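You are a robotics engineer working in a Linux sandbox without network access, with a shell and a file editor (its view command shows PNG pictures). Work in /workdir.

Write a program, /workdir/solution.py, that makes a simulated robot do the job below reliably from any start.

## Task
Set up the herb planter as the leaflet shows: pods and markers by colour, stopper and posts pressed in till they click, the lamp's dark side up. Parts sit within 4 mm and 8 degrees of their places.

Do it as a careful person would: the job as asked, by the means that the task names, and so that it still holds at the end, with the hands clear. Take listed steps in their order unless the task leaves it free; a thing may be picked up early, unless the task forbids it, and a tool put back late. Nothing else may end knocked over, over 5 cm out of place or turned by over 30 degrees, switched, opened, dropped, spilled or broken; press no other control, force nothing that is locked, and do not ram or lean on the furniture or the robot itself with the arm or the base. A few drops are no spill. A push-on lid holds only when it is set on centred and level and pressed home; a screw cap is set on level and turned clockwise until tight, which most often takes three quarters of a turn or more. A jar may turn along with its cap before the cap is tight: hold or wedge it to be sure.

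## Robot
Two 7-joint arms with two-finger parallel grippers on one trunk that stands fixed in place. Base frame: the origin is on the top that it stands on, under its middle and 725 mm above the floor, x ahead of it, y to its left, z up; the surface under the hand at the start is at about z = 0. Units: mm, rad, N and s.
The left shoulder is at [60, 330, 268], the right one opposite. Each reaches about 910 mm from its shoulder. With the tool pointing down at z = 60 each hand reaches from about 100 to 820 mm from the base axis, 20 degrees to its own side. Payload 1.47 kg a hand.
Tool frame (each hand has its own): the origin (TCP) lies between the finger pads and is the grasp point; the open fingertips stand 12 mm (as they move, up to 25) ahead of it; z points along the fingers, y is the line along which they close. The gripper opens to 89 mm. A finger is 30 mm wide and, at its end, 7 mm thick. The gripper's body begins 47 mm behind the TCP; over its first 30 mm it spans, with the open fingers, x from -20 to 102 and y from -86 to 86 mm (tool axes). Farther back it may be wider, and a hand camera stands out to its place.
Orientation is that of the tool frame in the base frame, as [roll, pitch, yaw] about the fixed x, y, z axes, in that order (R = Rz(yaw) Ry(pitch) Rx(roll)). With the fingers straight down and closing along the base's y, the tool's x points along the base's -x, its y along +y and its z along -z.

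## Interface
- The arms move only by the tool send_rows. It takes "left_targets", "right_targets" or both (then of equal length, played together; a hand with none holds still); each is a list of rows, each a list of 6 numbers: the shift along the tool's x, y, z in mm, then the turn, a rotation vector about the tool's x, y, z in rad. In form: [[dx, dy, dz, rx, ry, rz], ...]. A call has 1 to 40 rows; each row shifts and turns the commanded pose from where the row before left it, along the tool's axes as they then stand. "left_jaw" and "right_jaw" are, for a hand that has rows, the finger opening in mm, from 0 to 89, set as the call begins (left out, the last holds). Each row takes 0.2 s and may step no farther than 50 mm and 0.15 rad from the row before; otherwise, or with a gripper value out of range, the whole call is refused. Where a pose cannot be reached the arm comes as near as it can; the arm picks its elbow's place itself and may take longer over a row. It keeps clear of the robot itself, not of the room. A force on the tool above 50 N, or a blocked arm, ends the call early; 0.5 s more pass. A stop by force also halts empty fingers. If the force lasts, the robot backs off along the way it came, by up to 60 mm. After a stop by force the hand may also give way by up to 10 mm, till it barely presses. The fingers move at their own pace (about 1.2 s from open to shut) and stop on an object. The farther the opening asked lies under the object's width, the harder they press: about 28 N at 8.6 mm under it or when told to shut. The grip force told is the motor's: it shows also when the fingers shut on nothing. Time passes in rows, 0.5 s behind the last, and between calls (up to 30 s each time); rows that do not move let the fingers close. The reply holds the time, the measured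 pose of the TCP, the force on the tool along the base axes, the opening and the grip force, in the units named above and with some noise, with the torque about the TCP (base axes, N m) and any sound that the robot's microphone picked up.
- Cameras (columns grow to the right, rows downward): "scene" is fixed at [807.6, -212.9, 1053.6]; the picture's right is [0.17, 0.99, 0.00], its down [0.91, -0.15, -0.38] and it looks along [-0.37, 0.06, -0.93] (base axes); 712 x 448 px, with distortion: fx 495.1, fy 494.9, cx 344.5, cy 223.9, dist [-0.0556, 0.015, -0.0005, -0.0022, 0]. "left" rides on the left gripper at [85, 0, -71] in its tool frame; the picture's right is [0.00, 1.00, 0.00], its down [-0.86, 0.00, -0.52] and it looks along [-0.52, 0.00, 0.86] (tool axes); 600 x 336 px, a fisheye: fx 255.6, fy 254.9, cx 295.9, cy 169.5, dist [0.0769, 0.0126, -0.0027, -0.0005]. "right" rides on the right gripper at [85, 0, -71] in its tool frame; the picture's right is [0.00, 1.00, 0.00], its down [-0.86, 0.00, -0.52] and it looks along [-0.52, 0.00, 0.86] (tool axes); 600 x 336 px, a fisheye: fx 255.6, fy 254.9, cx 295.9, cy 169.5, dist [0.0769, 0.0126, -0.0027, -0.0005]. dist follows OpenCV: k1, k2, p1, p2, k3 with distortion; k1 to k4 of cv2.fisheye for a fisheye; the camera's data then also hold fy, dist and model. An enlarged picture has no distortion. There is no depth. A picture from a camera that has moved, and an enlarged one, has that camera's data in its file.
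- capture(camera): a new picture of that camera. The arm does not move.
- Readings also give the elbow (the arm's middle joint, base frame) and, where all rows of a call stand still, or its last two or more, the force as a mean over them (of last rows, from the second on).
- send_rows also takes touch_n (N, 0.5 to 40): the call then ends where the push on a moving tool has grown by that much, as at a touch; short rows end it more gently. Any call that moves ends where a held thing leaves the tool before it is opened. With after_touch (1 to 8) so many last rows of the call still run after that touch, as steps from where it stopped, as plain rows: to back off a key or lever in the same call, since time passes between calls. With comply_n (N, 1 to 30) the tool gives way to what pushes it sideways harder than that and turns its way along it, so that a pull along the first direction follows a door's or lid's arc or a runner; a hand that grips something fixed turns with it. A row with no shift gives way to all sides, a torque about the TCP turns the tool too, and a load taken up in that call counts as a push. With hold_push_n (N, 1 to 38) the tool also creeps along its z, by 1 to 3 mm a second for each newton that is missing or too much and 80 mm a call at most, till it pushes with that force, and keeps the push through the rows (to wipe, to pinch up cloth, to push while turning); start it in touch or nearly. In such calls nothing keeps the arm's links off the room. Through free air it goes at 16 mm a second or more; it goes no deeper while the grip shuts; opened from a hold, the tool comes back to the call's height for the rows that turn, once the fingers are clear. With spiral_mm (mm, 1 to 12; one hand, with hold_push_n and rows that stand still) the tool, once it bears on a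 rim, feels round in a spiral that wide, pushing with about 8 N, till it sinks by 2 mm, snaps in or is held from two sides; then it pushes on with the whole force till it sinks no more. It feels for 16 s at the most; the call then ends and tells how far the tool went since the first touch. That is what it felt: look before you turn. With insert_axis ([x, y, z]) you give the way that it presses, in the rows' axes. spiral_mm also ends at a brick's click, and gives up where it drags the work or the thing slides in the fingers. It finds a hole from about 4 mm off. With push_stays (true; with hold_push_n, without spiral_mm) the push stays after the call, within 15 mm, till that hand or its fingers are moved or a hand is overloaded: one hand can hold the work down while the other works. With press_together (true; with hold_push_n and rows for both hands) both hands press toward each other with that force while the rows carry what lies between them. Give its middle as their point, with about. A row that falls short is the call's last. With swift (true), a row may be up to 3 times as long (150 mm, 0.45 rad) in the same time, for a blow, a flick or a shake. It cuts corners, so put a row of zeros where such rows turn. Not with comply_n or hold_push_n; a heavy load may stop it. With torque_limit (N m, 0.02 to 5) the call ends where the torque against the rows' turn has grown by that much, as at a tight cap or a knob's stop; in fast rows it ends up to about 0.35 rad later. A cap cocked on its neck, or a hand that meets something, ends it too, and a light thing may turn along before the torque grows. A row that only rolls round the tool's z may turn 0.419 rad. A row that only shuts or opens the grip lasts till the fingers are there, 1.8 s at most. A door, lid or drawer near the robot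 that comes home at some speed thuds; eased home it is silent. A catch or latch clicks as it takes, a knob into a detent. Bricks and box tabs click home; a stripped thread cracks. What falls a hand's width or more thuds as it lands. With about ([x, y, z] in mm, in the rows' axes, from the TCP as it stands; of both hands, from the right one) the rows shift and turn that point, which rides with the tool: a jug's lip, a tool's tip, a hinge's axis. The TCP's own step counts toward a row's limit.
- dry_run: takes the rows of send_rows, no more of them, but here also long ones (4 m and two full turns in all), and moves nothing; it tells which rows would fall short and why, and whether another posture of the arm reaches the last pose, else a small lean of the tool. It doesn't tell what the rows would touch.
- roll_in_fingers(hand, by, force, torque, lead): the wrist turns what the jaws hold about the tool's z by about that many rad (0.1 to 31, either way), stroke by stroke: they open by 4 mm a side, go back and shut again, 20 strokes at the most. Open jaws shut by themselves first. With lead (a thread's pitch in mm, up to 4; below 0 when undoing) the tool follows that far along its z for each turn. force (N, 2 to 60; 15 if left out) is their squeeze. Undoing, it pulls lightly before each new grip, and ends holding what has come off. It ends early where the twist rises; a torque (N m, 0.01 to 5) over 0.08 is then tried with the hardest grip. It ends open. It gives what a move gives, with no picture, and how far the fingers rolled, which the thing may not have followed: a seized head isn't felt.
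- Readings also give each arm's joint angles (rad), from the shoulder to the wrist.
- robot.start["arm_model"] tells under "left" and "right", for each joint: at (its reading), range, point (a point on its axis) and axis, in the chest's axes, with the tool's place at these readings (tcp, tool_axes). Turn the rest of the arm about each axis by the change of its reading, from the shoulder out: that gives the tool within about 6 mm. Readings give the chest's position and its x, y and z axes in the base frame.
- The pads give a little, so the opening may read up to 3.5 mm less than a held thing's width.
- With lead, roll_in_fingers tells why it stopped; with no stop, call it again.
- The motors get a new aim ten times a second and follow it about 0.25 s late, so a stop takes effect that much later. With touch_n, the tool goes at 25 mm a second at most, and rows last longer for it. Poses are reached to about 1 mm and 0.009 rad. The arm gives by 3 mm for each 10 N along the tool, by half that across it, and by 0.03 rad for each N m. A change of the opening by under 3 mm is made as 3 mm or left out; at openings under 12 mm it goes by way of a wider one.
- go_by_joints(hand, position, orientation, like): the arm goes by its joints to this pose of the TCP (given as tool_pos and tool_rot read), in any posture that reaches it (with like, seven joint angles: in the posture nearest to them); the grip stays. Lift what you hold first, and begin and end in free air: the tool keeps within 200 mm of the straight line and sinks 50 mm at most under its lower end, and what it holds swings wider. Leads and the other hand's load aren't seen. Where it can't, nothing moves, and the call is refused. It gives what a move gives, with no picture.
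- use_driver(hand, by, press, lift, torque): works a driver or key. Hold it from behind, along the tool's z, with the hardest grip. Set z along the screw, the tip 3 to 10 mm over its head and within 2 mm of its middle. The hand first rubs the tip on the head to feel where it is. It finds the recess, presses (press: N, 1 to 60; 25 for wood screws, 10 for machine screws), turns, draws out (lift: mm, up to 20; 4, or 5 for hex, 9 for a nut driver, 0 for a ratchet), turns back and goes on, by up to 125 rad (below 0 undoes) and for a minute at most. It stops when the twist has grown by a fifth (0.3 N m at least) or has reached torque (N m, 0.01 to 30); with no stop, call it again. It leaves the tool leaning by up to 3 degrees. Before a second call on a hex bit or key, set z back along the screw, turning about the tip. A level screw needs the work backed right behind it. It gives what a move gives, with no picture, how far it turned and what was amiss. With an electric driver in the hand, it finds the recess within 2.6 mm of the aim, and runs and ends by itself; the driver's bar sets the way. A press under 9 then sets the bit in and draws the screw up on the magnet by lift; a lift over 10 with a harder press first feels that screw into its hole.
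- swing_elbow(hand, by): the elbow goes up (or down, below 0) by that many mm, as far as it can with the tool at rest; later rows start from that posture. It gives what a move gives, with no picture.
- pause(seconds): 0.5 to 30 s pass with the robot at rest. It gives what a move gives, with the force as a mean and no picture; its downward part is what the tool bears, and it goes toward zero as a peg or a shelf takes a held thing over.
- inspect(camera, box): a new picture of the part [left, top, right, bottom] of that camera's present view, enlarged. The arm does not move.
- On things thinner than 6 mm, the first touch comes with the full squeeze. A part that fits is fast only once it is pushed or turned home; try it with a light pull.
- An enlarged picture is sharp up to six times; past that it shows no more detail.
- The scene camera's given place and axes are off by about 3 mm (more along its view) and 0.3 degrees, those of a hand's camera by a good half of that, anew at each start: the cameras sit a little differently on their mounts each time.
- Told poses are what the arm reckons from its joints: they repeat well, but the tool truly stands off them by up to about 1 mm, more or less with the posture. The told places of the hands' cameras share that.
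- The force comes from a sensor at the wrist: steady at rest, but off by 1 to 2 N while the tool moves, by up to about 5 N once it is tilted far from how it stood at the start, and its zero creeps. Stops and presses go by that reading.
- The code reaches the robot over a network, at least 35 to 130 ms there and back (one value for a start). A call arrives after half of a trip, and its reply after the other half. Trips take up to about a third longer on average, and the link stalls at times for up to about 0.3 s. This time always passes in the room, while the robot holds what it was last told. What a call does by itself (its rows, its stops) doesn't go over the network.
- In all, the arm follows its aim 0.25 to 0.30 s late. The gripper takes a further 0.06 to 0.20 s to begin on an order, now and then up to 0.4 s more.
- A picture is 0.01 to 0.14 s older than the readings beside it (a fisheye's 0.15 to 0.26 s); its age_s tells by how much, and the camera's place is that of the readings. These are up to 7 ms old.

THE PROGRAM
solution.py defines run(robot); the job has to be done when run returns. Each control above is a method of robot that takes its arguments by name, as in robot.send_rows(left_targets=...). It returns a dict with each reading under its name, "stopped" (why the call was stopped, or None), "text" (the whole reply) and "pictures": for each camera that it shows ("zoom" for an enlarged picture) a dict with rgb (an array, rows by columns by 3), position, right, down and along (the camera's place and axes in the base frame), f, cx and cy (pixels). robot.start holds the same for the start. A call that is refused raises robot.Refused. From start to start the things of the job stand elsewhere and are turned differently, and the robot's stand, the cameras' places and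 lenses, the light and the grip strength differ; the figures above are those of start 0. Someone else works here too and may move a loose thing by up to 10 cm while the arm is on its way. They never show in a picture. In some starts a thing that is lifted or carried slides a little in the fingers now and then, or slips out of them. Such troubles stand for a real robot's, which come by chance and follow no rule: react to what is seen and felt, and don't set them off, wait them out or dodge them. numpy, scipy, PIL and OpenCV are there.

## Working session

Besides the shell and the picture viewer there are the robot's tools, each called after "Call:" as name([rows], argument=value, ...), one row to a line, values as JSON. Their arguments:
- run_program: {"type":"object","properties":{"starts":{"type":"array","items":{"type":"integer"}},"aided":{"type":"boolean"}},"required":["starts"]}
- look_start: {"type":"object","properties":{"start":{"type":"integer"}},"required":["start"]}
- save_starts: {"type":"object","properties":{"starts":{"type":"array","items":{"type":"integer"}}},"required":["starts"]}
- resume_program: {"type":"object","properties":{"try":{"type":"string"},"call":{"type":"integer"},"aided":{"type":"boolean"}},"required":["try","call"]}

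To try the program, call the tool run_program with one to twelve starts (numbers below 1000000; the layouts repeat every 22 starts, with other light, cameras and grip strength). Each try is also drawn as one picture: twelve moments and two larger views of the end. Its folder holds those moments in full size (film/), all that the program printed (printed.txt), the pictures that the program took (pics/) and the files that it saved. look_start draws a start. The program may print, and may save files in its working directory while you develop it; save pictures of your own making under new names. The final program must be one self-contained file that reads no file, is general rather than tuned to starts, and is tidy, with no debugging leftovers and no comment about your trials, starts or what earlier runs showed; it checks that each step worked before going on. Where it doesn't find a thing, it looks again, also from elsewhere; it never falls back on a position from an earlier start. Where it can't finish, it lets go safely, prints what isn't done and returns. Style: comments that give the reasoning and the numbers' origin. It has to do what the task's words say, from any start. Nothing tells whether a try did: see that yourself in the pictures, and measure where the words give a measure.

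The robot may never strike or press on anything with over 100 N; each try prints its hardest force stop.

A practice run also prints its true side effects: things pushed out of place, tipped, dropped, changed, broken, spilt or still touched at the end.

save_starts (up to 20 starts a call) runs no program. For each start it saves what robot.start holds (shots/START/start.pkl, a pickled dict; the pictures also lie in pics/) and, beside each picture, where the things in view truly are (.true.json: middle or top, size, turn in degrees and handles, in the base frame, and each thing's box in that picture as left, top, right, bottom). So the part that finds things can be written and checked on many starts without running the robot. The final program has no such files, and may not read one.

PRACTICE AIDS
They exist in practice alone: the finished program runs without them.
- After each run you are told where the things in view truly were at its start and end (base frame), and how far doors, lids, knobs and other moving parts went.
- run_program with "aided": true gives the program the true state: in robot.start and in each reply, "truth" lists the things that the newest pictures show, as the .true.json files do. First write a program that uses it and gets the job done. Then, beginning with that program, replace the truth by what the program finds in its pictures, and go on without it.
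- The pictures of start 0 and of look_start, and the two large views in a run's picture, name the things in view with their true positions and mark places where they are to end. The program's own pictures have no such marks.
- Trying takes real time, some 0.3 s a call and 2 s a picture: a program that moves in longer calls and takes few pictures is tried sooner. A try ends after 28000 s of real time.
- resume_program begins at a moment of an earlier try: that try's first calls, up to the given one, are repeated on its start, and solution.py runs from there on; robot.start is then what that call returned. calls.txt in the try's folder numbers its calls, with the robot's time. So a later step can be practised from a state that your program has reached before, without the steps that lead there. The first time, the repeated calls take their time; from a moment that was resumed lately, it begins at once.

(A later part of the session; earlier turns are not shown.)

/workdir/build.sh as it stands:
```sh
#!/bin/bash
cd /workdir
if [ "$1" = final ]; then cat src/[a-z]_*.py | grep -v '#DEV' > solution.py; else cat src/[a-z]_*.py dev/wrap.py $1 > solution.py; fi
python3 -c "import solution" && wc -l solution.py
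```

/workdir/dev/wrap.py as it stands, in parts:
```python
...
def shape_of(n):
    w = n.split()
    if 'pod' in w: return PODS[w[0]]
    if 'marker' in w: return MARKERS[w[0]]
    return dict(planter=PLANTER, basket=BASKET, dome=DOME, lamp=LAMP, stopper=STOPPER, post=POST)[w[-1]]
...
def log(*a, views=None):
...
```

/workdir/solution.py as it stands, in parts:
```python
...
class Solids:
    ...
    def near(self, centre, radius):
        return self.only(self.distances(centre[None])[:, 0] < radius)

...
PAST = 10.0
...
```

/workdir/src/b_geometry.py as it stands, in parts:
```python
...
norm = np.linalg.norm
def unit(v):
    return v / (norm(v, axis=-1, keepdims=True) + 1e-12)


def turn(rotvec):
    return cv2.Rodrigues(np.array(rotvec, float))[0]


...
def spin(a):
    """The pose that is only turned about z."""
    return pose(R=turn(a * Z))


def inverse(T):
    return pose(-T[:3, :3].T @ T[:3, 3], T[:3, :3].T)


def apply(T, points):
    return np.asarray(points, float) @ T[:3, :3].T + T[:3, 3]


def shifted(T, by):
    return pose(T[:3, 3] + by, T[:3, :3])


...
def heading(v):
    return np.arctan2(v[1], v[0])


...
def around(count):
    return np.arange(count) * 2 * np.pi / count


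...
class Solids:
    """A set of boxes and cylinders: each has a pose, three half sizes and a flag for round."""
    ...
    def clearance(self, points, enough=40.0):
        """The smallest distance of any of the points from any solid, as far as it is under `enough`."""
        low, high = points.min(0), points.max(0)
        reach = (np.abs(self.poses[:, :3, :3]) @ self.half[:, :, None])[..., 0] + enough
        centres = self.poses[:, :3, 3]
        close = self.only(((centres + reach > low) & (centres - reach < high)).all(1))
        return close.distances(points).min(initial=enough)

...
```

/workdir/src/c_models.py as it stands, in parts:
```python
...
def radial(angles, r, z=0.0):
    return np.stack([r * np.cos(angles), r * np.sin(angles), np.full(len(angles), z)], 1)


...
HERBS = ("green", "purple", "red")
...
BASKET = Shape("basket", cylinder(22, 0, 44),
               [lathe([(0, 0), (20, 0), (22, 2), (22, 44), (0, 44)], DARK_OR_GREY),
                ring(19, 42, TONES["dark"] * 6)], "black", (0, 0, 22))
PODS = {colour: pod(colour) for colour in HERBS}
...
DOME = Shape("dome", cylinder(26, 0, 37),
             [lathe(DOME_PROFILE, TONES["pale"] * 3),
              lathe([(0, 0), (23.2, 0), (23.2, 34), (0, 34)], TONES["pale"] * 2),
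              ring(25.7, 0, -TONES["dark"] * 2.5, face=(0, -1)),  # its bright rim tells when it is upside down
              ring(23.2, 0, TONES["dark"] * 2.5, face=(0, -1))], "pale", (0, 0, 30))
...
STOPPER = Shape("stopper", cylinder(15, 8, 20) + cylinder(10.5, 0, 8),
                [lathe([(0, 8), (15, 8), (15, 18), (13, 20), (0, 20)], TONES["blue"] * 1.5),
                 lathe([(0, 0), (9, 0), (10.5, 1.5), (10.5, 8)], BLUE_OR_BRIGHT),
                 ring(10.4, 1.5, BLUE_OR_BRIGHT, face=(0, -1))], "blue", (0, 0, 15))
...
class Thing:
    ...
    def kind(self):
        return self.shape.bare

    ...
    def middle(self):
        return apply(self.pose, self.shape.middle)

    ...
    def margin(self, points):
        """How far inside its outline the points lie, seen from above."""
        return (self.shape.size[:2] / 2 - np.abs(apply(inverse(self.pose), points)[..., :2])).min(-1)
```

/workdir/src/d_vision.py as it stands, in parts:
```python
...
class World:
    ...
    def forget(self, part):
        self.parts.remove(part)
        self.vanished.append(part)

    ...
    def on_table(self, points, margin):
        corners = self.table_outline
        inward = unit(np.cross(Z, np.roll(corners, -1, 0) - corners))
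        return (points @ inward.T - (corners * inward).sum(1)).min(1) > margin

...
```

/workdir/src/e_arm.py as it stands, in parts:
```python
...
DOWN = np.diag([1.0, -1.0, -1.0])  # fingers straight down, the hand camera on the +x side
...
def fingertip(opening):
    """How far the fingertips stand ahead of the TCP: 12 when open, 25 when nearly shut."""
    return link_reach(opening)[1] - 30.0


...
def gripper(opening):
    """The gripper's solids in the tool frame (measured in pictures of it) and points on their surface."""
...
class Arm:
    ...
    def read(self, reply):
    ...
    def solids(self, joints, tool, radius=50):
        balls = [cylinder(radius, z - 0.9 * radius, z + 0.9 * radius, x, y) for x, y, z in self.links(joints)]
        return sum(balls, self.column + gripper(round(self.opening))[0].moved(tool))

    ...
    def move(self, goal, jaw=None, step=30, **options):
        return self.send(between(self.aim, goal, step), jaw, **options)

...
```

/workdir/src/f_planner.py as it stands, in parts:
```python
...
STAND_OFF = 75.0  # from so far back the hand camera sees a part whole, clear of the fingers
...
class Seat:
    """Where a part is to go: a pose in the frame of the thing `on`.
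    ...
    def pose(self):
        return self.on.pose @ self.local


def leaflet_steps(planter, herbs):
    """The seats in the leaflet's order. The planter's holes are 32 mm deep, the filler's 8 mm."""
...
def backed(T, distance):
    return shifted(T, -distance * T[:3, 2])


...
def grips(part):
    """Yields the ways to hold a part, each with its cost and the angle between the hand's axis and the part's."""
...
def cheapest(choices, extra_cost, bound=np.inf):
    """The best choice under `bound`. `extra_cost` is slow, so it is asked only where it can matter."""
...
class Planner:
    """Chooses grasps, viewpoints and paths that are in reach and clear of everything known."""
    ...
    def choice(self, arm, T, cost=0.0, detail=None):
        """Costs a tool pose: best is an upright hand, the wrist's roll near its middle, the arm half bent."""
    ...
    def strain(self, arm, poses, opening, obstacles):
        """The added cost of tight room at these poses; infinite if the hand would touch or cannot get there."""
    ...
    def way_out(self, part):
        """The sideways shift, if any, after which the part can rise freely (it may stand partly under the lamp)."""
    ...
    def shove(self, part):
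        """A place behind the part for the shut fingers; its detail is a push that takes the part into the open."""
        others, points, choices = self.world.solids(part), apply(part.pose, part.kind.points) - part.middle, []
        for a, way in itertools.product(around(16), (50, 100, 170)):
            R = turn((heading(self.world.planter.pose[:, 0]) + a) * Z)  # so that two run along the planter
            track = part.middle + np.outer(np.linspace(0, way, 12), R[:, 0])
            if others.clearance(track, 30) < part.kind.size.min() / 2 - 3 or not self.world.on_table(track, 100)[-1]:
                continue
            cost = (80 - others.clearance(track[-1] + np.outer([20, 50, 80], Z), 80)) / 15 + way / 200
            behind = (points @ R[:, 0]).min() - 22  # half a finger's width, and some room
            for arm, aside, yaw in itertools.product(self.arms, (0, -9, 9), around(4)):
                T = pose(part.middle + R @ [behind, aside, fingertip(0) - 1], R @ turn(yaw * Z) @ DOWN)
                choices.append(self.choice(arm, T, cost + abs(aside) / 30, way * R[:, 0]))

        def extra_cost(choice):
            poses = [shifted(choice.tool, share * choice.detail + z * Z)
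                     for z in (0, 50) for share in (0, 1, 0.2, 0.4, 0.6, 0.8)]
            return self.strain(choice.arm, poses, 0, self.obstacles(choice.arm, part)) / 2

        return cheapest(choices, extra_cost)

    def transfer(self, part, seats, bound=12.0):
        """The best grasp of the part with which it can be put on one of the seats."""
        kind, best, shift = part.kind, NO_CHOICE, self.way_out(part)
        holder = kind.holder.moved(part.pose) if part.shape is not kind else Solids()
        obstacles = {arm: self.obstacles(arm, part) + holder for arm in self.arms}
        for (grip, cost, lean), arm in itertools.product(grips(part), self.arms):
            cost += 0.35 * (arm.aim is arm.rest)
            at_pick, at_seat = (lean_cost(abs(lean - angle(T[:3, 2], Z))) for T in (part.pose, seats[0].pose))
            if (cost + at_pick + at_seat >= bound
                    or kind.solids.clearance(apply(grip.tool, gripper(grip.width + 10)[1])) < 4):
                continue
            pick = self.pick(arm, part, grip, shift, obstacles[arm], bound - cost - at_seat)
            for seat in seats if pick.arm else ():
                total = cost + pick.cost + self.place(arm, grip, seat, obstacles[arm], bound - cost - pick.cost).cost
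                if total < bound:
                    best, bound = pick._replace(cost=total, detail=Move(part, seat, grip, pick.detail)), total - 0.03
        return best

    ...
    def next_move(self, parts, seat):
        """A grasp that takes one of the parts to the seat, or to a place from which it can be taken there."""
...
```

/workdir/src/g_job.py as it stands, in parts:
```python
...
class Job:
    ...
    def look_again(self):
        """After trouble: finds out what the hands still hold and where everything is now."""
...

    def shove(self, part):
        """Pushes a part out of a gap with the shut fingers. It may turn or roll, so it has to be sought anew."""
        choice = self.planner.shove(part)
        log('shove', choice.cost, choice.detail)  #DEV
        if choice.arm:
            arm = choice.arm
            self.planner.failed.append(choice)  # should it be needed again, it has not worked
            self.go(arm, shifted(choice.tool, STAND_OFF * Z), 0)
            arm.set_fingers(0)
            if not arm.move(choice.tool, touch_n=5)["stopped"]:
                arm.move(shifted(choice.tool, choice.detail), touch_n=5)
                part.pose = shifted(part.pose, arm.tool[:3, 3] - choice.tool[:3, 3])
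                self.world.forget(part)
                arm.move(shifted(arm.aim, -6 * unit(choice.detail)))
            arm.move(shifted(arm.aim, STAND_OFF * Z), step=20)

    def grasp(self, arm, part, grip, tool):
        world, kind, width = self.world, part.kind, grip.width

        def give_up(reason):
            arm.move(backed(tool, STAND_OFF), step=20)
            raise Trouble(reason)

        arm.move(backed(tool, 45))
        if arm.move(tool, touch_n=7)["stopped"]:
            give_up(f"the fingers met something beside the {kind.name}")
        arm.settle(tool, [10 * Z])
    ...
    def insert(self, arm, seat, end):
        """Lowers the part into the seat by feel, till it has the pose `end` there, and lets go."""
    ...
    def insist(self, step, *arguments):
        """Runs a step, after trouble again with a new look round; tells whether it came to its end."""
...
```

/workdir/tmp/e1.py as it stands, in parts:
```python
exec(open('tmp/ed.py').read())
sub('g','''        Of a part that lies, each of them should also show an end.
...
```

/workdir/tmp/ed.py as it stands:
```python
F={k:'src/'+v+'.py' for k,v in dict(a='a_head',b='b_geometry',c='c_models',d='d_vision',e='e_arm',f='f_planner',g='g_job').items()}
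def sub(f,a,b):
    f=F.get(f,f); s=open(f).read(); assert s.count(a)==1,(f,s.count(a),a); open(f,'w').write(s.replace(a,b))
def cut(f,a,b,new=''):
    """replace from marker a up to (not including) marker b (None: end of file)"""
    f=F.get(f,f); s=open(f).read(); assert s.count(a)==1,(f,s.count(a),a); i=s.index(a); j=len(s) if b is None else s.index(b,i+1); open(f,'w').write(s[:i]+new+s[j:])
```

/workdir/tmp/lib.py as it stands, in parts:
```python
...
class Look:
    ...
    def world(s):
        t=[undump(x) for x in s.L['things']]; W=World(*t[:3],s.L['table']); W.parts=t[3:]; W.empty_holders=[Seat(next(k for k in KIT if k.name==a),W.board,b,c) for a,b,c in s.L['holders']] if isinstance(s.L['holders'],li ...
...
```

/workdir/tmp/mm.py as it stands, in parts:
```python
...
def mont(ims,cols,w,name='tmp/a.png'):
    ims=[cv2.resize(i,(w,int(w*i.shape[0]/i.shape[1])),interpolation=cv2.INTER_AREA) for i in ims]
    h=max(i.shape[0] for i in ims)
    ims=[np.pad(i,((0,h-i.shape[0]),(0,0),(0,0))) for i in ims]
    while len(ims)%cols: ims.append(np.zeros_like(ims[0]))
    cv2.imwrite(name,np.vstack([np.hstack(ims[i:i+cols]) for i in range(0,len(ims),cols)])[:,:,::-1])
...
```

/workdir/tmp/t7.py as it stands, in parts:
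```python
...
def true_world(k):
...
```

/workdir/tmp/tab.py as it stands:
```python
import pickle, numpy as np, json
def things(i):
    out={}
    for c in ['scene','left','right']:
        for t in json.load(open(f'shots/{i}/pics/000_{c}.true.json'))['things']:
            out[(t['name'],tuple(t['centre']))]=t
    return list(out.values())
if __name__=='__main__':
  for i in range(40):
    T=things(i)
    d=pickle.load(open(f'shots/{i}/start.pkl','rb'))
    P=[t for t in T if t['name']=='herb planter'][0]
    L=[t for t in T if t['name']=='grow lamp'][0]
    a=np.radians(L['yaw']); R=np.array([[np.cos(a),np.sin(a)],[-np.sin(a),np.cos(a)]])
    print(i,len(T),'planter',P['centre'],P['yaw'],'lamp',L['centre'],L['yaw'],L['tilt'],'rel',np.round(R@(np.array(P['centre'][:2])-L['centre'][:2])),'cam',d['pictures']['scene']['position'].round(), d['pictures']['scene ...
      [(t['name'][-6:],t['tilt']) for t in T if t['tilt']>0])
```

```bash
cd /workdir && ls runs/044_start274/film | tail -4; cat tmp/t7.py; python3 - <<'E'
import cv2,glob
f=sorted(glob.glob('runs/044_start274/film/*'))[-1]; im=cv2.imread(f); print(f,im.shape)
fs=sorted(glob.glob('runs/044_start274/pics/*zoom.png')); print(fs[-9:])
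import sys; sys.path.insert(0,'tmp'); from mm import *
mont([cv2.imread(x)[:,:,::-1] for x in fs[-6:]],3,420,'tmp/o.png')
E
```

```text
08_263s.png
09_365s.png
10_457s.png
11_557s.png
from lib import *
from tab import things
class R_: pass
def true_world(k):
    truth=things(k); d=pickle.load(open(f'shots/{k}/start.pkl','rb')); r=R_(); r.start=d
    arms=[Arm(r,s) for s in('left','right')]
    Lt=true_pose([t for t in truth if t['name']=='grow lamp'][0]); Pt=true_pose([t for t in truth if t['name']=='herb planter'][0])
    B=Thing(BOARD,Lt@pose([0,-85,-52]))
    try: F=pickle.load(open(f'tmp/fix{k}.pkl','rb'))
    except FileNotFoundError:
        ov=View(undist(d['pictures']['scene']),np.eye(4),sum((a.solids(a.joints,a.tool) for a in arms),Solids()))
        L=find_around(LEAFLET,apply(B.pose,[0,220,0]),250,[B.pose[:3,:3]@turn(a*Z)@turn(LEAFLET_SLOPE*X) for a in np.arange(-.6,.61,.05)],ov,Solids())
        F=dict(leaflet=L.pose,table=apply(B.pose,[[-600,-180,0],[420,-180,0],[420,500,0],[-600,500,0]])); pickle.dump(F,open(f'tmp/fix{k}.pkl','wb'))
    W=World(Thing(PLANTER,Pt),B,Thing(LEAFLET,F['leaflet']),F['table'])
    for t in truth:
        if t['name']=='herb planter' or 'post' in t['name']: continue
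        sh=shape_of(t['name']).with_holder; T=true_pose(t); c=np.array(t['centre'])
        if t['tilt']>0:
            u=apply(inverse(B.pose),c); o=np.abs(u[:2])-[340,150]; i=o.argmax(); out=B.pose[:3,i]*np.sign(u[i])
            R=turn(np.radians(t['tilt'])*np.cross(Z,out)); T=pose(c-R@sh.middle,R)
        W.parts.append(Thing(sh,T))
    W.parts+=[Thing(POST.with_holder,Lt@pose([u,30,-40])) for u in(-180,200)]
    for a in arms: a.keep_shoulder_off(W.leaflet); a.aim=a.tool=a.rest; a.joints=a.posture(a.rest)
    return W,arms
if __name__=='__main__':
  for k in (map(int,sys.argv[1:]) if sys.argv[1:] else range(22)):
    W,arms=true_world(k%22)
    if k>=22:
        V=true_world((k//22+k)%22)[0]; M=W.board.pose@inverse(V.board.pose); W.parts=V.parts; W.planter=V.planter
        for q in [W.planter,*W.parts]: q.pose=M@q.pose
    P=Planner(W,arms); P.unseen=Solids(); t0=time.time(); out=[]
    def go(a,T,op):
        for o in arms:
            if o is not a and o.aim is not o.rest and T is not a.rest: go(o,o.rest,60)
        p=P.route(a,T,op)
        if p is None: out.append('NOROUTE'+('rest' if T is a.rest else 'load' if a.load else '')); print('   ',a.side,a.aim[:3,3],T[:3,3]); why(P,a,T,op)
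        elif a.load and not a.keeps_posture(p[0][-1].joints,p[1]+p[2]): out.append('j')
        a.aim=a.tool=T; j=a.posture(T); a.joints=a.joints if j is None else j; a.opening=op
    for seat in leaflet_steps(W.planter,HERBS):
        c=[p for p in W.parts if p.kind is seat.kind and not p.seat]
        if not c: out.append('-'); continue
        p=min(c,key=lambda p:p.tilt+norm(p.middle-seat.pose[:3,3])/1000)
        for it in range(3):
            m=P.next_move(c,seat)
            if not m.arm: out.append(f'FAIL {p.kind.name} {p.middle.round()} {apply(inverse(W.board.pose),p.middle).round()} t{p.tilt:.1f}'); break
            p,st,G,op=m.detail; w=G.width; a=m.arm; sh=P.way_out(p); go(a,backed(m.tool,STAND_OFF),op)
            g=G.tool
            if p.shape is not p.kind: W.empty_holders.append(Seat(p.kind,W.board,inverse(W.board.pose)@p.pose,20.))
            p.shape=p.kind; a.load=p; a.load_pose=inverse(g); a.aim=shifted(m.tool,sh+35*Z); a.opening=w; a.joints=a.follow(a.joints,a.aim)
            pl=P.place(a,Grip(g,w),st,P.obstacles(a))
            go(a,shifted(pl.tool,(st.depth-pl.detail[2,3]+OVER_SEAT)*Z),w); a.load=None; a.aim=backed(pl.tool,STAND_OFF); a.joints=a.follow(a.joints,a.aim); p.pose=st.pose
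            l=[int(round(np.degrees(angle(T[:3,2],-Z)))) for T in(m.tool,pl.tool)]
            out.append(a.side[0].upper()+(f'[{p.kind.name[-6:]} {m.cost:.1f} {l[0]}/{l[1]}'+(' stage' if st is not seat else '')+(' shift' if sh.any() else '')+']' if m.cost>2.2 or max(l)>30 or sh.any() else ''))
            if st is seat: break
        p.pose=seat.pose; p.seat=seat; p.shape=p.kind
    print(k,' '.join(out),round(time.time()-t0,1),flush=True)
runs/044_start274/film/11_557s.png (400, 640, 3)
['runs/044_start274/pics/555_zoom.png', 'runs/044_start274/pics/556_zoom.png', 'runs/044_start274/pics/557_zoom.png', 'runs/044_start274/pics/558_zoom.png', 'runs/044_start274/pics/559_zoom.png', 'runs/044_start274/pics/560_zoom.png', 'runs/044_start274/pics/561_zoom.png', 'runs/044_start274/pics/562_zoom.png', 'runs/044_start274/pics/563_zoom.png']
```

View /workdir/tmp/o.png

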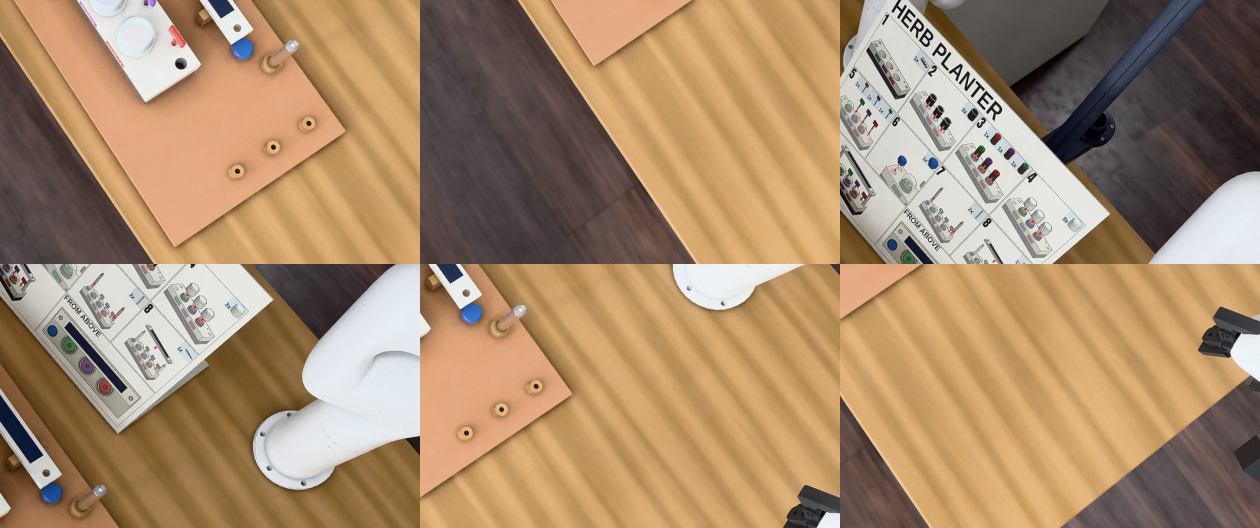

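```bash
cd /workdir && cat > tmp/z1.py <<'E'
# map of the places (within 100 mm of its own) from which a moved stopper can be taken
from t7 import *
def before(k,kind):
    W,arms=true_world(k); P=Planner(W,arms); P.unseen=Solids()
    for seat in leaflet_steps(W.planter,HERBS):
        c=[p for p in W.parts if p.kind is seat.kind and not p.seat]
        if seat.kind is kind: return W,P,c[0],seat
        if not c: continue
        p=c[0]
        if p.shape is not p.kind: W.empty_holders.append(Seat(p.kind,W.board,inverse(W.board.pose)@p.pose,20.))
        p.pose=seat.pose; p.seat=seat; p.shape=p.kind
if __name__=='__main__':
    k=int(sys.argv[1]); W,P,p,seat=before(k,STOPPER); home=apply(inverse(W.board.pose),p.pose[:3,3]); print(k,home)
    if k==10:
        p.pose=pose([419,175,12]); print(apply(inverse(W.board.pose),p.pose[:3,3]),P.way_out(p),P.next_move([p],seat).cost,P.shove(p).cost)
    st=int(sys.argv[2]); t0=time.time()
    for v in range(96,-97,-st):
        row=''
        for u in range(-96,97,st):
            p.pose=W.board.pose@pose(home+[u,v,0]); pts=apply(p.pose,STOPPER.points)
            if np.hypot(u,v)>102 or W.solids(p).clearance(pts)<0 or W.board.margin(p.middle)<0: row+=' '; continue
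            P.used_rests=[]; m=P.next_move([p],seat)
            row+=('.' if m.detail.seat is seat else 's') if m.arm else 'p' if P.shove(p).arm else 'X'
        print(f'{home[1]+v:5.0f}',row,flush=True)
    print(time.time()-t0)
E
(cd /workdir; PYTHONPATH=tmp timeout 560 python3 tmp/z1.py 10 12 > tmp/z1a.txt & PYTHONPATH=tmp timeout 560 python3 tmp/z1.py 1 12 > tmp/z1b.txt; wait; paste tmp/z1a.txt tmp/z1b.txt)
```

```text
Traceback (most recent call last):
  File "/workdir/tmp/z1.py", line 2, in <module>
    from t7 import *
  File "/workdir/tmp/t7.py", line 1, in <module>
    from lib import *
  File "/workdir/tmp/lib.py", line 3, in <module>
    from mm import *
  File "/workdir/tmp/mm.py", line 1, in <module>
    import pickle,cv2,numpy as np,sys
ModuleNotFoundError: No module named 'cv2'
Traceback (most recent call last):
  File "/workdir/tmp/z1.py", line 2, in <module>
    from t7 import *
  File "/workdir/tmp/t7.py", line 1, in <module>
    from lib import *
  File "/workdir/tmp/lib.py", line 3, in <module>
    from mm import *
  File "/workdir/tmp/mm.py", line 1, in <module>
    import pickle,cv2,numpy as np,sys
ModuleNotFoundError: No module named 'cv2'
```

```bash
cd /workdir; timeout 560 python3 tmp/z1.py 10 12 > tmp/z1a.txt & timeout 560 python3 tmp/z1.py 1 12 > tmp/z1b.txt; wait; paste tmp/z1a.txt tmp/z1b.txt
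```

```text
10 [250.33  68.37  12.  ]	1 [249.54  71.07  12.  ]
[160.03  84.79  12.  ] [8.66 5.   0.  ] inf inf	  167                  
  164                  	  155                  
  152                  	  143   ss s.........  
  140   .  .s........  	  131       .........  
  128       .........  	  119  X     .....  .. 
  116  X     .....  .. 	  107  .     ....    . 
  104  .     ....    . 	   95 XXX   .....    . 
   92 X.X   .....    . 	   83 XsXss......   .. 
   80 XXXs.......   .. 	   71 ss.............. 
   68 Xs.............. 	   59 ............  .. 
   56 ............  .. 	   47 ...........    . 
   44 ...........   .. 	   35  ..........    . 
   32  ..........    . 	   23  ..........   .. 
   20  ..........   .. 	   11   .............  
    8   .............  	   -1   .......... ..  
   -4   .......... ..  	  -13     .......      
  -16     .......      	  -25       .....      
  -28       .....      	106.63946723937988
89.68848085403442	
```

```bash
cd /workdir && python3 - <<'E'
exec(open('tmp/ed.py').read())
sub('f','''            behind = (points @ R[:, 0]).min() - 22  # half a finger's width, and some room
            for arm, aside, yaw in itertools.product(self.arms, (0, -9, 9), around(4)):
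                T = pose(part.middle + R @ [behind, aside, fingertip(0) - 1], R @ turn(yaw * Z) @ DOWN)
                choices.append(self.choice(arm, T, cost + abs(aside) / 30, way * R[:, 0]))
''','''            behind = (points @ R[:, 0]).min() - 22  # half a finger's width, and some room
            for arm, aside, yaw, lean in itertools.product(self.arms, (0, -9, 9), around(4), leans):
                tips = pose(part.middle + R @ [behind, aside, 4 * norm(lean) - 1], R @ turn(lean) @ turn(yaw * Z) @ DOWN)
                choices.append(self.choice(arm, backed(tips, fingertip(0)), cost + abs(aside) / 30, way * R[:, 0]))
''')
sub('f','''        for a, way in itertools.product(around(16), (50, 100, 170)):
''','''        leans = [0 * X, *radial(around(4), 0.5)]
        obstacles = {arm: self.obstacles(arm, part) for arm in self.arms}
        for a, way in itertools.product(around(16), (50, 100, 170)):
''')
sub('f','''            return self.strain(choice.arm, poses, 0, self.obstacles(choice.arm, part)) / 2
''','''            return self.strain(choice.arm, poses, 0, obstacles[choice.arm]) / 2
''')
E
sed -i 's/for v in range(96,-97,-st):/for v in range(84,-13,-st):/; s/for u in range(-96,97,st):/for u in range(-96,-30,st):/' tmp/z1.py
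timeout 560 python3 tmp/z1.py 10 6 > tmp/z1a.txt & timeout 560 python3 tmp/z1.py 1 6 > tmp/z1b.txt; wait; paste tmp/z1a.txt tmp/z1b.txt
```

```text
10 [250.33  68.37  12.  ]	1 [249.54  71.07  12.  ]
[160.03  84.79  12.  ] [8.66 5.   0.  ] inf inf	  155            
  152            	  149       sssss
  146       .....	  143     sss  ss
  140     ..    .	  137     .      
  134     .      	  131    s       
  128    p       	  125   XX       
  122   pp       	  119  pXX       
  116  pp        	  113  XX        
  110  ..        	  107  X..       
  104  X..       	  101 XX..       
   98 XX..       	   95 XXX.X      
   92 XX..X      	   89 XX..pp    .
   86 XXsXppp. ..	   83 XXspppsss..
   80 Xppppss....	   77 ssspps.....
   74 ssssss.....	   71 ssss.s.....
   68 Xsss.......	   65 .s.........
   62 .s.........	   59 ...........
   56 ...........	228.47842931747437
188.82487225532532	
```

```bash
cd /workdir && cat > tmp/z2.py <<'E'
from z1 import *
W,P,p,seat=before(10,STOPPER); B=W.board.pose
print('leaflet',apply(inverse(B),W.leaflet.pose[:3,3]))
for uv in ((160,85),(154,98),(154,68),(178,92)):
    p.pose=B@pose([*uv,12]); O=W.solids(p)
    # best room for a press on its top with shut fingers, and for grasps
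    res=[]
    for yaw in around(24):
        for lean in [0*X,*radial(around(12),.3),*radial(around(12),.6)]:
            for off in [0*X,*radial(around(6),7)]:
                R=B[:3,:3]@turn(lean)@turn(yaw*Z)@DOWN; pts=gripper(0)[1]@R.T; low=pts[pts[:,2]<pts[:,2].min()+1].mean(0)
                res.append((O.clearance(pts-low+p.middle+10*Z+off,15),yaw,*lean[:2],*off[:2]))
    res=np.array(sorted(res,reverse=True)); print(uv,'top',(res[:,0]>2.5).sum(),res[:2])
    res=[]
    for G,c,l in grips(p):
        if l>1.1: continue
        for a in around(24):
            for dx in (0,-7,7):
              for op in (39,):
                T=p.pose@spin(a)@pose(dx*X)@G.tool; pts=apply(T,gripper(op)[1])
                if pts[:,2].min()>12.5: res.append((O.clearance(pts,15),a,l,dx,c))
    res=np.array(sorted(res,reverse=True)); print('  grasp',(res[:,0]>2.5).sum(),res[:3],res[res[:,3]==0][:2])
E
python3 tmp/z2.py
```

```text
leaflet [-73.96 208.56   0.01]
(160, 85) top 164 [[8.62 0.52 0.6  0.   3.5  6.06]
 [8.13 0.26 0.6  0.   3.5  6.06]]
  grasp 0 [[1.5  3.14 0.26 0.   0.5 ]
 [1.5  0.   0.26 0.   0.5 ]
 [1.5  0.   0.52 0.   0.  ]] [[1.5  3.14 0.26 0.   0.5 ]
 [1.5  0.   0.26 0.   0.5 ]]
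(154, 98) top 47 [[ 4.95  3.4   0.6   0.    3.5   6.06]
 [ 4.66  4.19  0.52  0.3  -3.5   6.06]]
  grasp 0 [[ 1.89  0.52  0.    0.    0.45]
 [ 1.89  0.52  0.    0.    0.  ]
 [ 1.63  3.67  0.26 -7.    0.5 ]] [[1.89 0.52 0.   0.   0.45]
 [1.89 0.52 0.   0.   0.  ]]
(154, 68) top 76 [[ 7.47  5.76  0.15 -0.26  3.5   6.06]
 [ 7.47  2.62  0.15 -0.26  3.5   6.06]]
  grasp 27 [[13.38  2.62  1.05 -7.    0.  ]
 [11.82  2.62  1.05 -7.    0.45]
 [ 8.23  2.62  1.05  0.    0.45]] [[8.23 2.62 1.05 0.   0.45]
 [8.23 2.62 1.05 0.   0.  ]]
(178, 92) top 152 [[9.94 2.09 0.52 0.3  7.   0.  ]
 [9.94 5.24 0.52 0.3  7.   0.  ]]
  grasp 1 [[ 3.54  3.93  1.05 -7.    0.45]
 [ 1.6   3.93  1.05 -7.    0.  ]
 [ 0.5   3.4   0.26  7.    0.5 ]] [[-0.22  0.26  0.52  0.    0.45]
 [-0.22  0.26  0.52  0.    0.  ]]
```

```bash
cd /workdir && python3 - <<'E'
exec(open('tmp/ed.py').read())
cut('f','    def shove(self, part):','    def transfer(self','''    def shove(self, part):
        """A place for the shut fingers, behind the part or else on its top; its detail is a way into the open."""
        others, points, choices = self.world.solids(part), apply(part.pose, part.kind.points) - part.middle, []
        obstacles = {arm: self.obstacles(arm, part) for arm in self.arms}
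        on_top = [(3, points[:, 2].max() * Z, lean) for lean in [0 * X, *radial(around(6), 0.5)]]
        for a, way in itertools.product(around(16), (50, 100, 170)):
            R = turn((heading(self.world.planter.pose[:, 0]) + a) * Z)  # so that two run along the planter
            track = part.middle + np.outer(np.linspace(0, way, 12), R[:, 0])
            if others.clearance(track, 30) < part.kind.size.min() / 2 - 3 or not self.world.on_table(track, 100)[-1]:
                continue
            cost = (80 - others.clearance(track[-1] + np.outer([20, 50, 80], Z), 80)) / 15 + way / 200
            behind = (0, ((points @ R[:, 0]).min() - 22) * X - Z, 0 * X)  # half a finger's width, and some room
            for (risk, at, lean), aside, yaw in itertools.product([behind, *on_top * (way == 50)], (0, -9, 9), around(4)):
                hand = R @ turn(lean) @ turn(yaw * Z) @ DOWN
                lowest = [*(-np.sign(hand[2, :2].round(2)) * [15, 7]), fingertip(0)]  # the corner that touches
                T = pose(part.middle + R @ (at + aside * Y) - hand @ lowest, hand)
                choices += [self.choice(arm, T, cost + risk + abs(aside) / 30, way * R[:, 0]) for arm in self.arms]

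        def extra_cost(choice):
            poses = [shifted(choice.tool, share * choice.detail + z * Z)
                     for z in (0, 50) for share in (0, 1, 0.2, 0.4, 0.6, 0.8)]
            return self.strain(choice.arm, poses, 0, obstacles[choice.arm]) / 2

        return cheapest(choices, extra_cost)

''')
cut('g','''            if not arm.move(choice.tool, touch_n=5)["stopped"]:''','''            arm.move(shifted(arm.aim, STAND_OFF * Z), step=20)

    def grasp''','''            if part.solids.clearance(apply(choice.tool, gripper(0)[1])) < 3:  # on its top, the tips drag it along
                arm.move(shifted(choice.tool, -5 * Z), touch_n=3)
                arm.move(shifted(arm.aim, choice.detail), step=3, hold_push_n=3)
                arm.aim = arm.tool
            elif not arm.move(choice.tool, touch_n=5)["stopped"]:
                arm.move(shifted(choice.tool, choice.detail), touch_n=5)
                arm.move(shifted(arm.aim, -6 * unit(choice.detail)))
            part.pose = shifted(part.pose, (arm.tool - choice.tool)[:3, 3] * [1, 1, 0])
            self.world.forget(part)
''')
E
sed -n '/def shove/,/def grasp/p' src/g_job.py; cat dev/sh.py; grep -n "vanished\|disproved" src/*.py | cut -c1-170
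timeout 560 python3 tmp/z1.py 10 6 > tmp/z1a.txt & timeout 560 python3 tmp/z1.py 1 6 > tmp/z1b.txt; wait; paste tmp/z1a.txt tmp/z1b.txt
```

```text
    def shove(self, part):
        """Pushes a part out of a gap with the shut fingers. It may turn or roll, so it has to be sought anew."""
        choice = self.planner.shove(part)
        log('shove', choice.cost, choice.detail)  #DEV
        if choice.arm:
            arm = choice.arm
            self.planner.failed.append(choice)  # should it be needed again, it has not worked
            self.go(arm, shifted(choice.tool, STAND_OFF * Z), 0)
            arm.set_fingers(0)
            if part.solids.clearance(apply(choice.tool, gripper(0)[1])) < 3:  # on its top, the tips drag it along
                arm.move(shifted(choice.tool, -5 * Z), touch_n=3)
                arm.move(shifted(arm.aim, choice.detail), step=3, hold_push_n=3)
                arm.aim = arm.tool
            elif not arm.move(choice.tool, touch_n=5)["stopped"]:
                arm.move(shifted(choice.tool, choice.detail), touch_n=5)
                arm.move(shifted(arm.aim, -6 * unit(choice.detail)))
            part.pose = shifted(part.pose, (arm.tool - choice.tool)[:3, 3] * [1, 1, 0])
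            self.world.forget(part)
            arm.move(shifted(arm.aim, STAND_OFF * Z), step=20)

    def grasp(self, arm, part, grip, tool):
# practice only: the first move to the rests
def _run(robot):
    job = Job(robot)
    for arm in job.arms:
        log('start', arm.tool[:3, 3], arm.joints)
        arm.move(shifted(arm.aim, max(0.0, arm.rest[2, 3] - arm.aim[2, 3]) * Z), step=48)
        here, rest = Step(arm.aim, arm.joints), Step(arm.rest, arm.posture(arm.rest))
        try: arm.travel([here], arm.across(here, rest), [rest])
        except Trouble as t: log('T', t)
        log('end', arm.tool[:3, 3], arm.joints); job.whole_scene()
src/d_vision.py:300:        self.vanished = []  # parts that were not where they should have been
src/d_vision.py:313:        self.vanished.append(part)
src/d_vision.py:406:    def search(self, views, disproved=()):
src/d_vision.py:415:                    seen_before = any(old.kind is kind and norm(old.middle - part.middle) < 10 for old in disproved)
src/d_vision.py:433:        self.search(tiles, disproved=self.vanished)
src/g_job.py:213:        for part in world.vanished[-1:]:
10 [250.33  68.37  12.  ]	1 [249.54  71.07  12.  ]
[160.03  84.79  12.  ] [8.66 5.   0.  ] inf 6.537175655879675	  155            
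  152            	  149       sssss
  146       .....	  143     sss  ss
  140     ..    .	  137     .      
  134     .      	  131    s       
  128    p       	  125   pp       
  122   pp       	  119  ppp       
  116  pp        	  113  pp        
  110  ..        	  107  p..       
  104  p..       	  101 pp..       
   98 Xp..       	   95 ppX.p      
   92 pp..p      	   89 pp..pp    .
   86 ppspppp. ..	   83 ppspppsss..
   80 pppppss....	   77 ssspps.....
   74 ssssss.....	   71 ssss.s.....
   68 psss.......	   65 .s.........
   62 .s.........	   59 ...........
   56 ...........	188.76700401306152
158.16782999038696	
```

```bash
cd /workdir && cat > dev/drag.py <<'E'
# practice only: drags parts by their tops
_full = _run
def _run(robot):
    global cheapest
    if not robot.start.get('truth'): return _full(robot)
    job = Job(robot); job.insist(job.survey); W, P = job.world, job.planner; plain = cheapest
    for kind, lean in ((STOPPER, 1), (STOPPER, 0), (STOPPER, 1), (DOME, 1), (BASKET, 0), (PODS['red'], 1)):
        part = min((p for p in W.parts if p.kind is kind), key=lambda p: p.tilt); shove = P.shove
        def only_top(p):
            global cheapest
            cheapest = lambda cs, f, b=np.inf: plain([c._replace(cost=c.cost + np.random.rand()) for c in cs if c.arm and apply(c.tool, fingertip(0) * Z)[2] > p.middle[2] + 8 and (c.tool[2, 2] > -.99) == lean], f, b)
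            try: c = shove(p); log('CHOICE', c.tool[:3, :3].T @ unit(c.detail), c.tool[2, :3]); return c
            finally: cheapest = plain
        P.shove = only_top; log('DRAG', kind.name, part.middle, part.tilt)
        try: job.shove(part)
        except Trouble as t: log('T', t)
        P.shove = shove; log('EXPECT', part.middle); job.look_again()
        log('FOUND', *[(t['centre'], t['tilt']) for t in SPY.truth if shape_of(t['name']) is kind and norm(t['centre'] - part.middle) < 90])
E
./build.sh dev/drag.py; tail -22 dev/wrap.py | head -24 | cut -c1-160
```

```text
2182 solution.py
def log(*a, views=None):
    if a[0] == '=====': CUR[0] = a[1]
    f = lambda x: f's{x.share:.2f}/{x.samples}' if isinstance(x, Fit) else f'{x:.2f}' if isinstance(x, float) else str(x)
    print(f'{SPY.n} {SPY.t:.0f}s', ' '.join(' '.join(map(f, a)).split()), file=LOG, flush=True)
    if views:
        W = JOB[0].world
        pickle.dump(dict(tag=a[0], views=[(v.n, v.camera, vars(v.robot_solids)) for v in views], fits=[dump(x) for x in a if isinstance(x, Thing)],
            things=[dump(t) for t in [W.planter, W.board, W.leaflet] + W.parts], table=W.table_outline, holders=[(h.kind.name, h.local, h.depth) for h in W.empt
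            arms=[(x.side, x.tool, x.load_pose if x.load else None, x.joints, x.opening) for x in JOB[0].arms]), LOOKS); LOOKS.flush()
_vi = View.__init__
def _v(self, picture, *a): _vi(self, picture, *a); self.n = picture.get('n', 0)
View.__init__ = _v
_ji = Job.__init__; JOB = [None]
def _j(self, *a): JOB[0] = self; _ji(self, *a)
Job.__init__ = _j
_run = run
def run(robot):
    global SPY, LOG, LOOKS
    SPY = Spy(robot); LOG = open('log.txt', 'w'); LOOKS = open('looks.pkl', 'wb'); t0 = time.time(); c0 = time.process_time()
    try: _run(SPY)
    except Exception: log('CRASH', traceback.format_exc())
    log('END real', time.time() - t0, 'cpu', time.process_time() - c0)
```

Call:
run_program(starts=[10,1], aided=true)

```text
start 10: the program ran to its end; ended at 136 s after 112 calls; force stops 0; side effects: none; picture: runs/045_start10/film.png
truly, at the start (base frame, mm): herb planter middle [535.0, 12.0, 42.0], turned 89.0 degrees; seed basket middle [488.0, -322.0, 34.0], turned 129.0 degrees; green seed pod middle [460.0, -221.0, 36.0], turned 89.0 degrees; seedling dome middle [658.0, 304.0, 31.0], turned 55.0 degrees; green herb marker middle [409.0, 316.0, 52.0], turned 89.0 degrees; seed basket middle [335.0, -373.0, 22.0], turned 166.0 degrees; purple seed pod middle [484.0, 201.0, 36.0], turned 87.0 degrees; seedling dome middle [649.0, 78.0, 31.0], turned -75.0 degrees; purple herb marker middle [533.0, 313.0, 52.0], turned 89.0 degrees; seed basket middle [626.0, -124.0, 34.0], turned -102.0 degrees; red seed pod middle [563.0, -197.0, 36.0], turned 26.0 degrees; seedling dome middle [611.0, 218.0, 31.0], turned -90.0 degrees; red herb marker middle [471.0, 314.0, 52.0], turned 89.0 degrees; grow lamp middle [416.0, 15.0, 59.0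], turned 89.0 degrees; filler stopper middle [437.0, 265.0, 22.0], turned 89.0 degrees; lamp post middle [381.0, -164.0, 79.0], turned 89.0 degrees
truly, at the end (base frame, mm): herb planter middle [535.0, 12.0, 42.0], turned 89.0 degrees; seed basket middle [488.0, -322.0, 34.0], turned 129.0 degrees; green seed pod middle [460.0, -221.0, 36.0], turned 89.0 degrees; seedling dome middle [658.0, 304.0, 31.0], turned 55.0 degrees; green herb marker middle [409.0, 316.0, 52.0], turned 89.0 degrees; seed basket middle [335.0, -373.0, 22.0], turned 166.0 degrees; purple seed pod middle [484.0, 201.0, 36.0], turned 87.0 degrees; seedling dome middle [649.0, 78.0, 31.0], turned -75.0 degrees; purple herb marker middle [533.0, 313.0, 52.0], turned 89.0 degrees; seed basket middle [626.0, -124.0, 34.0], turned -102.0 degrees; red seed pod middle [563.0, -197.0, 36.0], turned 26.0 degrees; seedling dome middle [611.0, 218.0, 31.0], turned -90.0 degrees; red herb marker middle [471.0, 314.0, 52.0], turned 89.0 degrees; grow lamp middle [416.0, 15.0, 59.0], turned 89.0 degrees; filler stopper middle [416.0, 269.0, 27.0], turned 81.0 degrees; lamp post middle [381.0, -164.0, 79.0], turned 89.0 degrees

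start 1: the program ran to its end; ended at 143 s after 116 calls; force stops 0; side effects: none; picture: runs/045_start1/film.png
truly, at the start (base frame, mm): herb planter middle [547.0, -136.0, 42.0], turned 133.0 degrees; seed basket middle [755.0, -375.0, 34.0], turned 146.0 degrees; green seed pod middle [657.0, -355.0, 36.0], turned 133.0 degrees; seedling dome middle [417.0, 23.0, 31.0], turned 133.0 degrees; green herb marker middle [243.0, -10.0, 52.0], turned 133.0 degrees; seed basket middle [704.0, -528.0, 22.0], turned 56.0 degrees; purple seed pod middle [340.0, -70.0, 36.0], turned 49.0 degrees; seedling dome middle [548.0, -1.0, 31.0], turned 86.0 degrees; purple herb marker middle [333.0, 75.0, 52.0], turned 133.0 degrees; seed basket middle [739.0, -246.0, 34.0], turned 121.0 degrees; red seed pod middle [715.0, -322.0, 36.0], turned 32.0 degrees; seedling dome middle [690.0, -96.0, 27.0], turned -97.0 degrees; red herb marker middle [288.0, 32.0, 52.0], turned 133.0 degrees; grow lamp middle [459.0, -219.0, 59.0], turned 133.0 degrees; filler stopper middle [299.0, -27.0, 22.0], turned 133.0 degrees; lamp post middle [561.0, -370.0, 79.0], turned 133.0 degrees
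truly, at the end (base frame, mm): herb planter middle [547.0, -136.0, 42.0], turned 133.0 degrees; seed basket middle [755.0, -375.0, 34.0], turned 146.0 degrees; green seed pod middle [657.0, -355.0, 36.0], turned 133.0 degrees; seedling dome middle [417.0, 23.0, 31.0], turned 133.0 degrees; green herb marker middle [243.0, -10.0, 52.0], turned 133.0 degrees; seed basket middle [704.0, -528.0, 22.0], turned 56.0 degrees; purple seed pod middle [340.0, -70.0, 36.0], turned 49.0 degrees; seedling dome middle [548.0, -1.0, 31.0], turned 86.0 degrees; purple herb marker middle [333.0, 75.0, 52.0], turned 133.0 degrees; seed basket middle [739.0, -246.0, 34.0], turned 121.0 degrees; red seed pod middle [715.0, -322.0, 36.0], turned 32.0 degrees; seedling dome middle [690.0, -96.0, 27.0], turned -97.0 degrees; red herb marker middle [288.0, 32.0, 52.0], turned 133.0 degrees; grow lamp middle [459.0, -219.0, 59.0], turned 133.0 degrees; filler stopper middle [296.0, -24.0, 22.0], turned 120.0 degrees; lamp post middle [561.0, -370.0, 79.0], turned 133.0 degrees
```

```bash
cd /workdir && for k in 10 1; do awk '/DRAG/{f=1} f' runs/045_start$k/log.txt | cut -c1-230 | sed 's/Traceback.*File/../'; done; grep -h CRASH runs/045_start1/log.txt | rev | cut -c1-200 | rev
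```

```text
53 62s DRAG stopper [437.4 265.23 22. ] 0.00
53 62s CHOICE [ 0.91 -0.05 -0.42] [-0.42 -0.24 -0.88]
53 62s shove 6.92 [49.98 -1.4 0. ]
60 86s EXPECT [481.77 268.24 22. ]
72 89s again post [396. 216. 79.] t0.0
72 89s FOUND ([437.0, 265.0, 22.0], 0)
72 89s DRAG stopper [437.27 265.32 22. ] 0.00
72 89s CHOICE [0. 1. 0.] [ 0. 0. -1.]
72 89s shove 6.36 [-49.98 1.4 0. ]
79 106s TRUTH MOVED filler stopper [437.0, 265.0, 22.0] -> [424.0, 268.0, 26.0] 58
80 107s EXPECT [388.3 266.9 22. ]
93 112s again stopper e2 tilt 73/58; post [396. 216. 79.] t0.0
93 112s FOUND ([424.0, 268.0, 26.0], 58)
93 112s DRAG stopper [425.29 267.78 26.82] 1.28
93 112s CHOICE [-0.05 0.91 0.42] [ 0.24 0.42 -0.88]
93 112s shove 6.71 [-49.98 1.4 0. ]
100 129s TRUTH MOVED filler stopper [424.0, 268.0, 26.0] -> [416.0, 269.0, 27.0] 90
101 131s EXPECT [369.03 267.88 26.82]
112 135s again post [396. 216. 79.] t0.0
112 135s FOUND ([416.0, 269.0, 27.0], 90)
112 135s DRAG dome [660. 303.75 30.5 ] 0.00
112 135s CRASH .. "solution.py", line 1825, in shove c
112 135s END real 127.72 cpu 10.92
53 58s DRAG stopper [298.71 -27.65 22. ] 0.00
53 58s CHOICE [-0.05 -0.91 -0.42] [-0.24 0.42 -0.88]
53 58s shove 6.47 [46.69 17.9 0. ]
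60 85s TRUTH MOVED filler stopper [299.0, -27.0, 22.0] -> [311.0, -24.0, 26.0] 58
61 87s EXPECT [341.28 -9.22 22. ]
74 92s again stopper e2 tilt 88/58; post [306. -92. 79.] t0.0
74 92s FOUND ([311.0, -24.0, 26.0], 58)
74 92s DRAG stopper [310.62 -21.87 26.85] 1.54
74 92s CHOICE [0. 1. 0.] [ 0. 0. -1.]
74 92s shove 5.95 [36.28 34.4 0. ]
81 111s TRUTH MOVED filler stopper [311.0, -24.0, 26.0] -> [297.0, -23.0, 22.0] 0
82 113s EXPECT [346.9 12.7 26.85]
95 118s again post [306. -92. 79.] t0.0
95 118s FOUND ([297.0, -23.0, 22.0], 0)
95 118s DRAG stopper [297.59 -24.33 22. ] 0.00
95 118s CHOICE [-0.05 -0.91 -0.42] [-0.24 0.42 -0.88]
95 118s shove 6.41 [46.69 17.9 0. ]
103 136s EXPECT [338.08 -5.12 22. ]
116 142s again post [306. -92. 79.] t0.0
116 142s FOUND ([297.0, -23.0, 22.0], 0)
116 142s DRAG dome [547. -1.3 30.5] 0.00
116 142s CRASH .. "solution.py", line 1825, in shove c
116 142s END real 136.97 cpu 16.03bash: rev: command not found
bash: rev: command not found
```

```bash
cd /workdir && python3 - <<'E'
exec(open('tmp/ed.py').read())
v4=open('final_v4.py').read()
a=v4.index('    def shove(self, part):'); b=v4.index('    def transfer(self')
cut('f','    def shove(self, part):','    def transfer(self',v4[a:b])
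a=v4.index('            if not arm.move(choice.tool, touch_n=5)["stopped"]:'); b=v4.index('    def grasp(self')
cut('g','            if part.solids.clearance(apply(choice.tool','    def grasp(self',v4[a:b])
E
./build.sh final && diff solution.py final_v4.py && cat > tmp/z2.py <<'E'
from z1 import *
W,P,p,seat=before(10,STOPPER); B=W.board.pose
for uv in ((160,85),(154,98),(154,68),(178,92),(172,86),(166,80),(178,80),(160,98),(166,120),(154,80),(184,86)):
    p.pose=B@pose([*uv,12]); O=W.solids(p).near(p.middle,200); res=[]
    for dx,l,a,z in itertools.product((0,-6,6,-11,11),np.arange(-4,5)*np.pi/12,around(48),(20,22)):
        T=p.pose@spin(a)@backed(pose([0,0,z],DOWN@turn(l*Y)),fingertip(30)-PAST)@pose(dx*X); pts=apply(T,gripper(39)[1])
        if pts[:,2].min()>12.5:
            c=O.clearance(pts,15)
            if c>0: res.append((min(c,O.clearance(apply(T,gripper(30)[1]),15)),a,l,dx,z))
    res=np.array(sorted(res,reverse=True)+[[0]*5]); print(uv,(res[:,0]>2.5).sum(),res[0],[round(max(res[abs(res[:,3])<=d][:,0],default=0),1) for d in (0,6,11)])
E
python3 tmp/z2.py
```

```text
2050 solution.py
(160, 85) 0 [ 0.99  2.49  1.05  0.   20.  ] [np.float64(1.0), np.float64(1.0), np.float64(1.0)]
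(154, 98) 0 [  1.69   3.67  -0.26 -11.    22.  ] [np.float64(0.0), np.float64(0.2), np.float64(1.7)]
(154, 68) 27 [ 8.23  2.62  1.05  0.   20.  ] [np.float64(8.2), np.float64(8.2), np.float64(8.2)]
(178, 92) 0 [ 0.21  0.79  0.26 11.   22.  ] [np.float64(0.0), np.float64(0.0), np.float64(0.2)]
(172, 86) 0 [-0.    0.    0.52 -6.   20.  ] [np.float64(0.0), np.float64(0.0), np.float64(0.0)]
(166, 80) 0 [ 1.52  5.5  -0.52  6.   22.  ] [np.float64(1.3), np.float64(1.5), np.float64(1.5)]
(178, 80) 4 [ 3.98  5.11 -0.26 11.   22.  ] [np.float64(0.1), np.float64(0.8), np.float64(4.0)]
(160, 98) 4 [ 4.04  0.39  0.26 11.   22.  ] [np.float64(0.4), np.float64(1.6), np.float64(4.0)]
(166, 120) 0 [ 1.56  6.15  0.26 11.   22.  ] [np.float64(0.6), np.float64(0.6), np.float64(1.6)]
(154, 80) 1 [ 2.61  2.62  1.05  0.   20.  ] [np.float64(2.6), np.float64(2.6), np.float64(2.6)]
(184, 86) 0 [  1.08   1.83   0.26 -11.    22.  ] [np.float64(0.6), np.float64(0.6), np.float64(1.1)]
```

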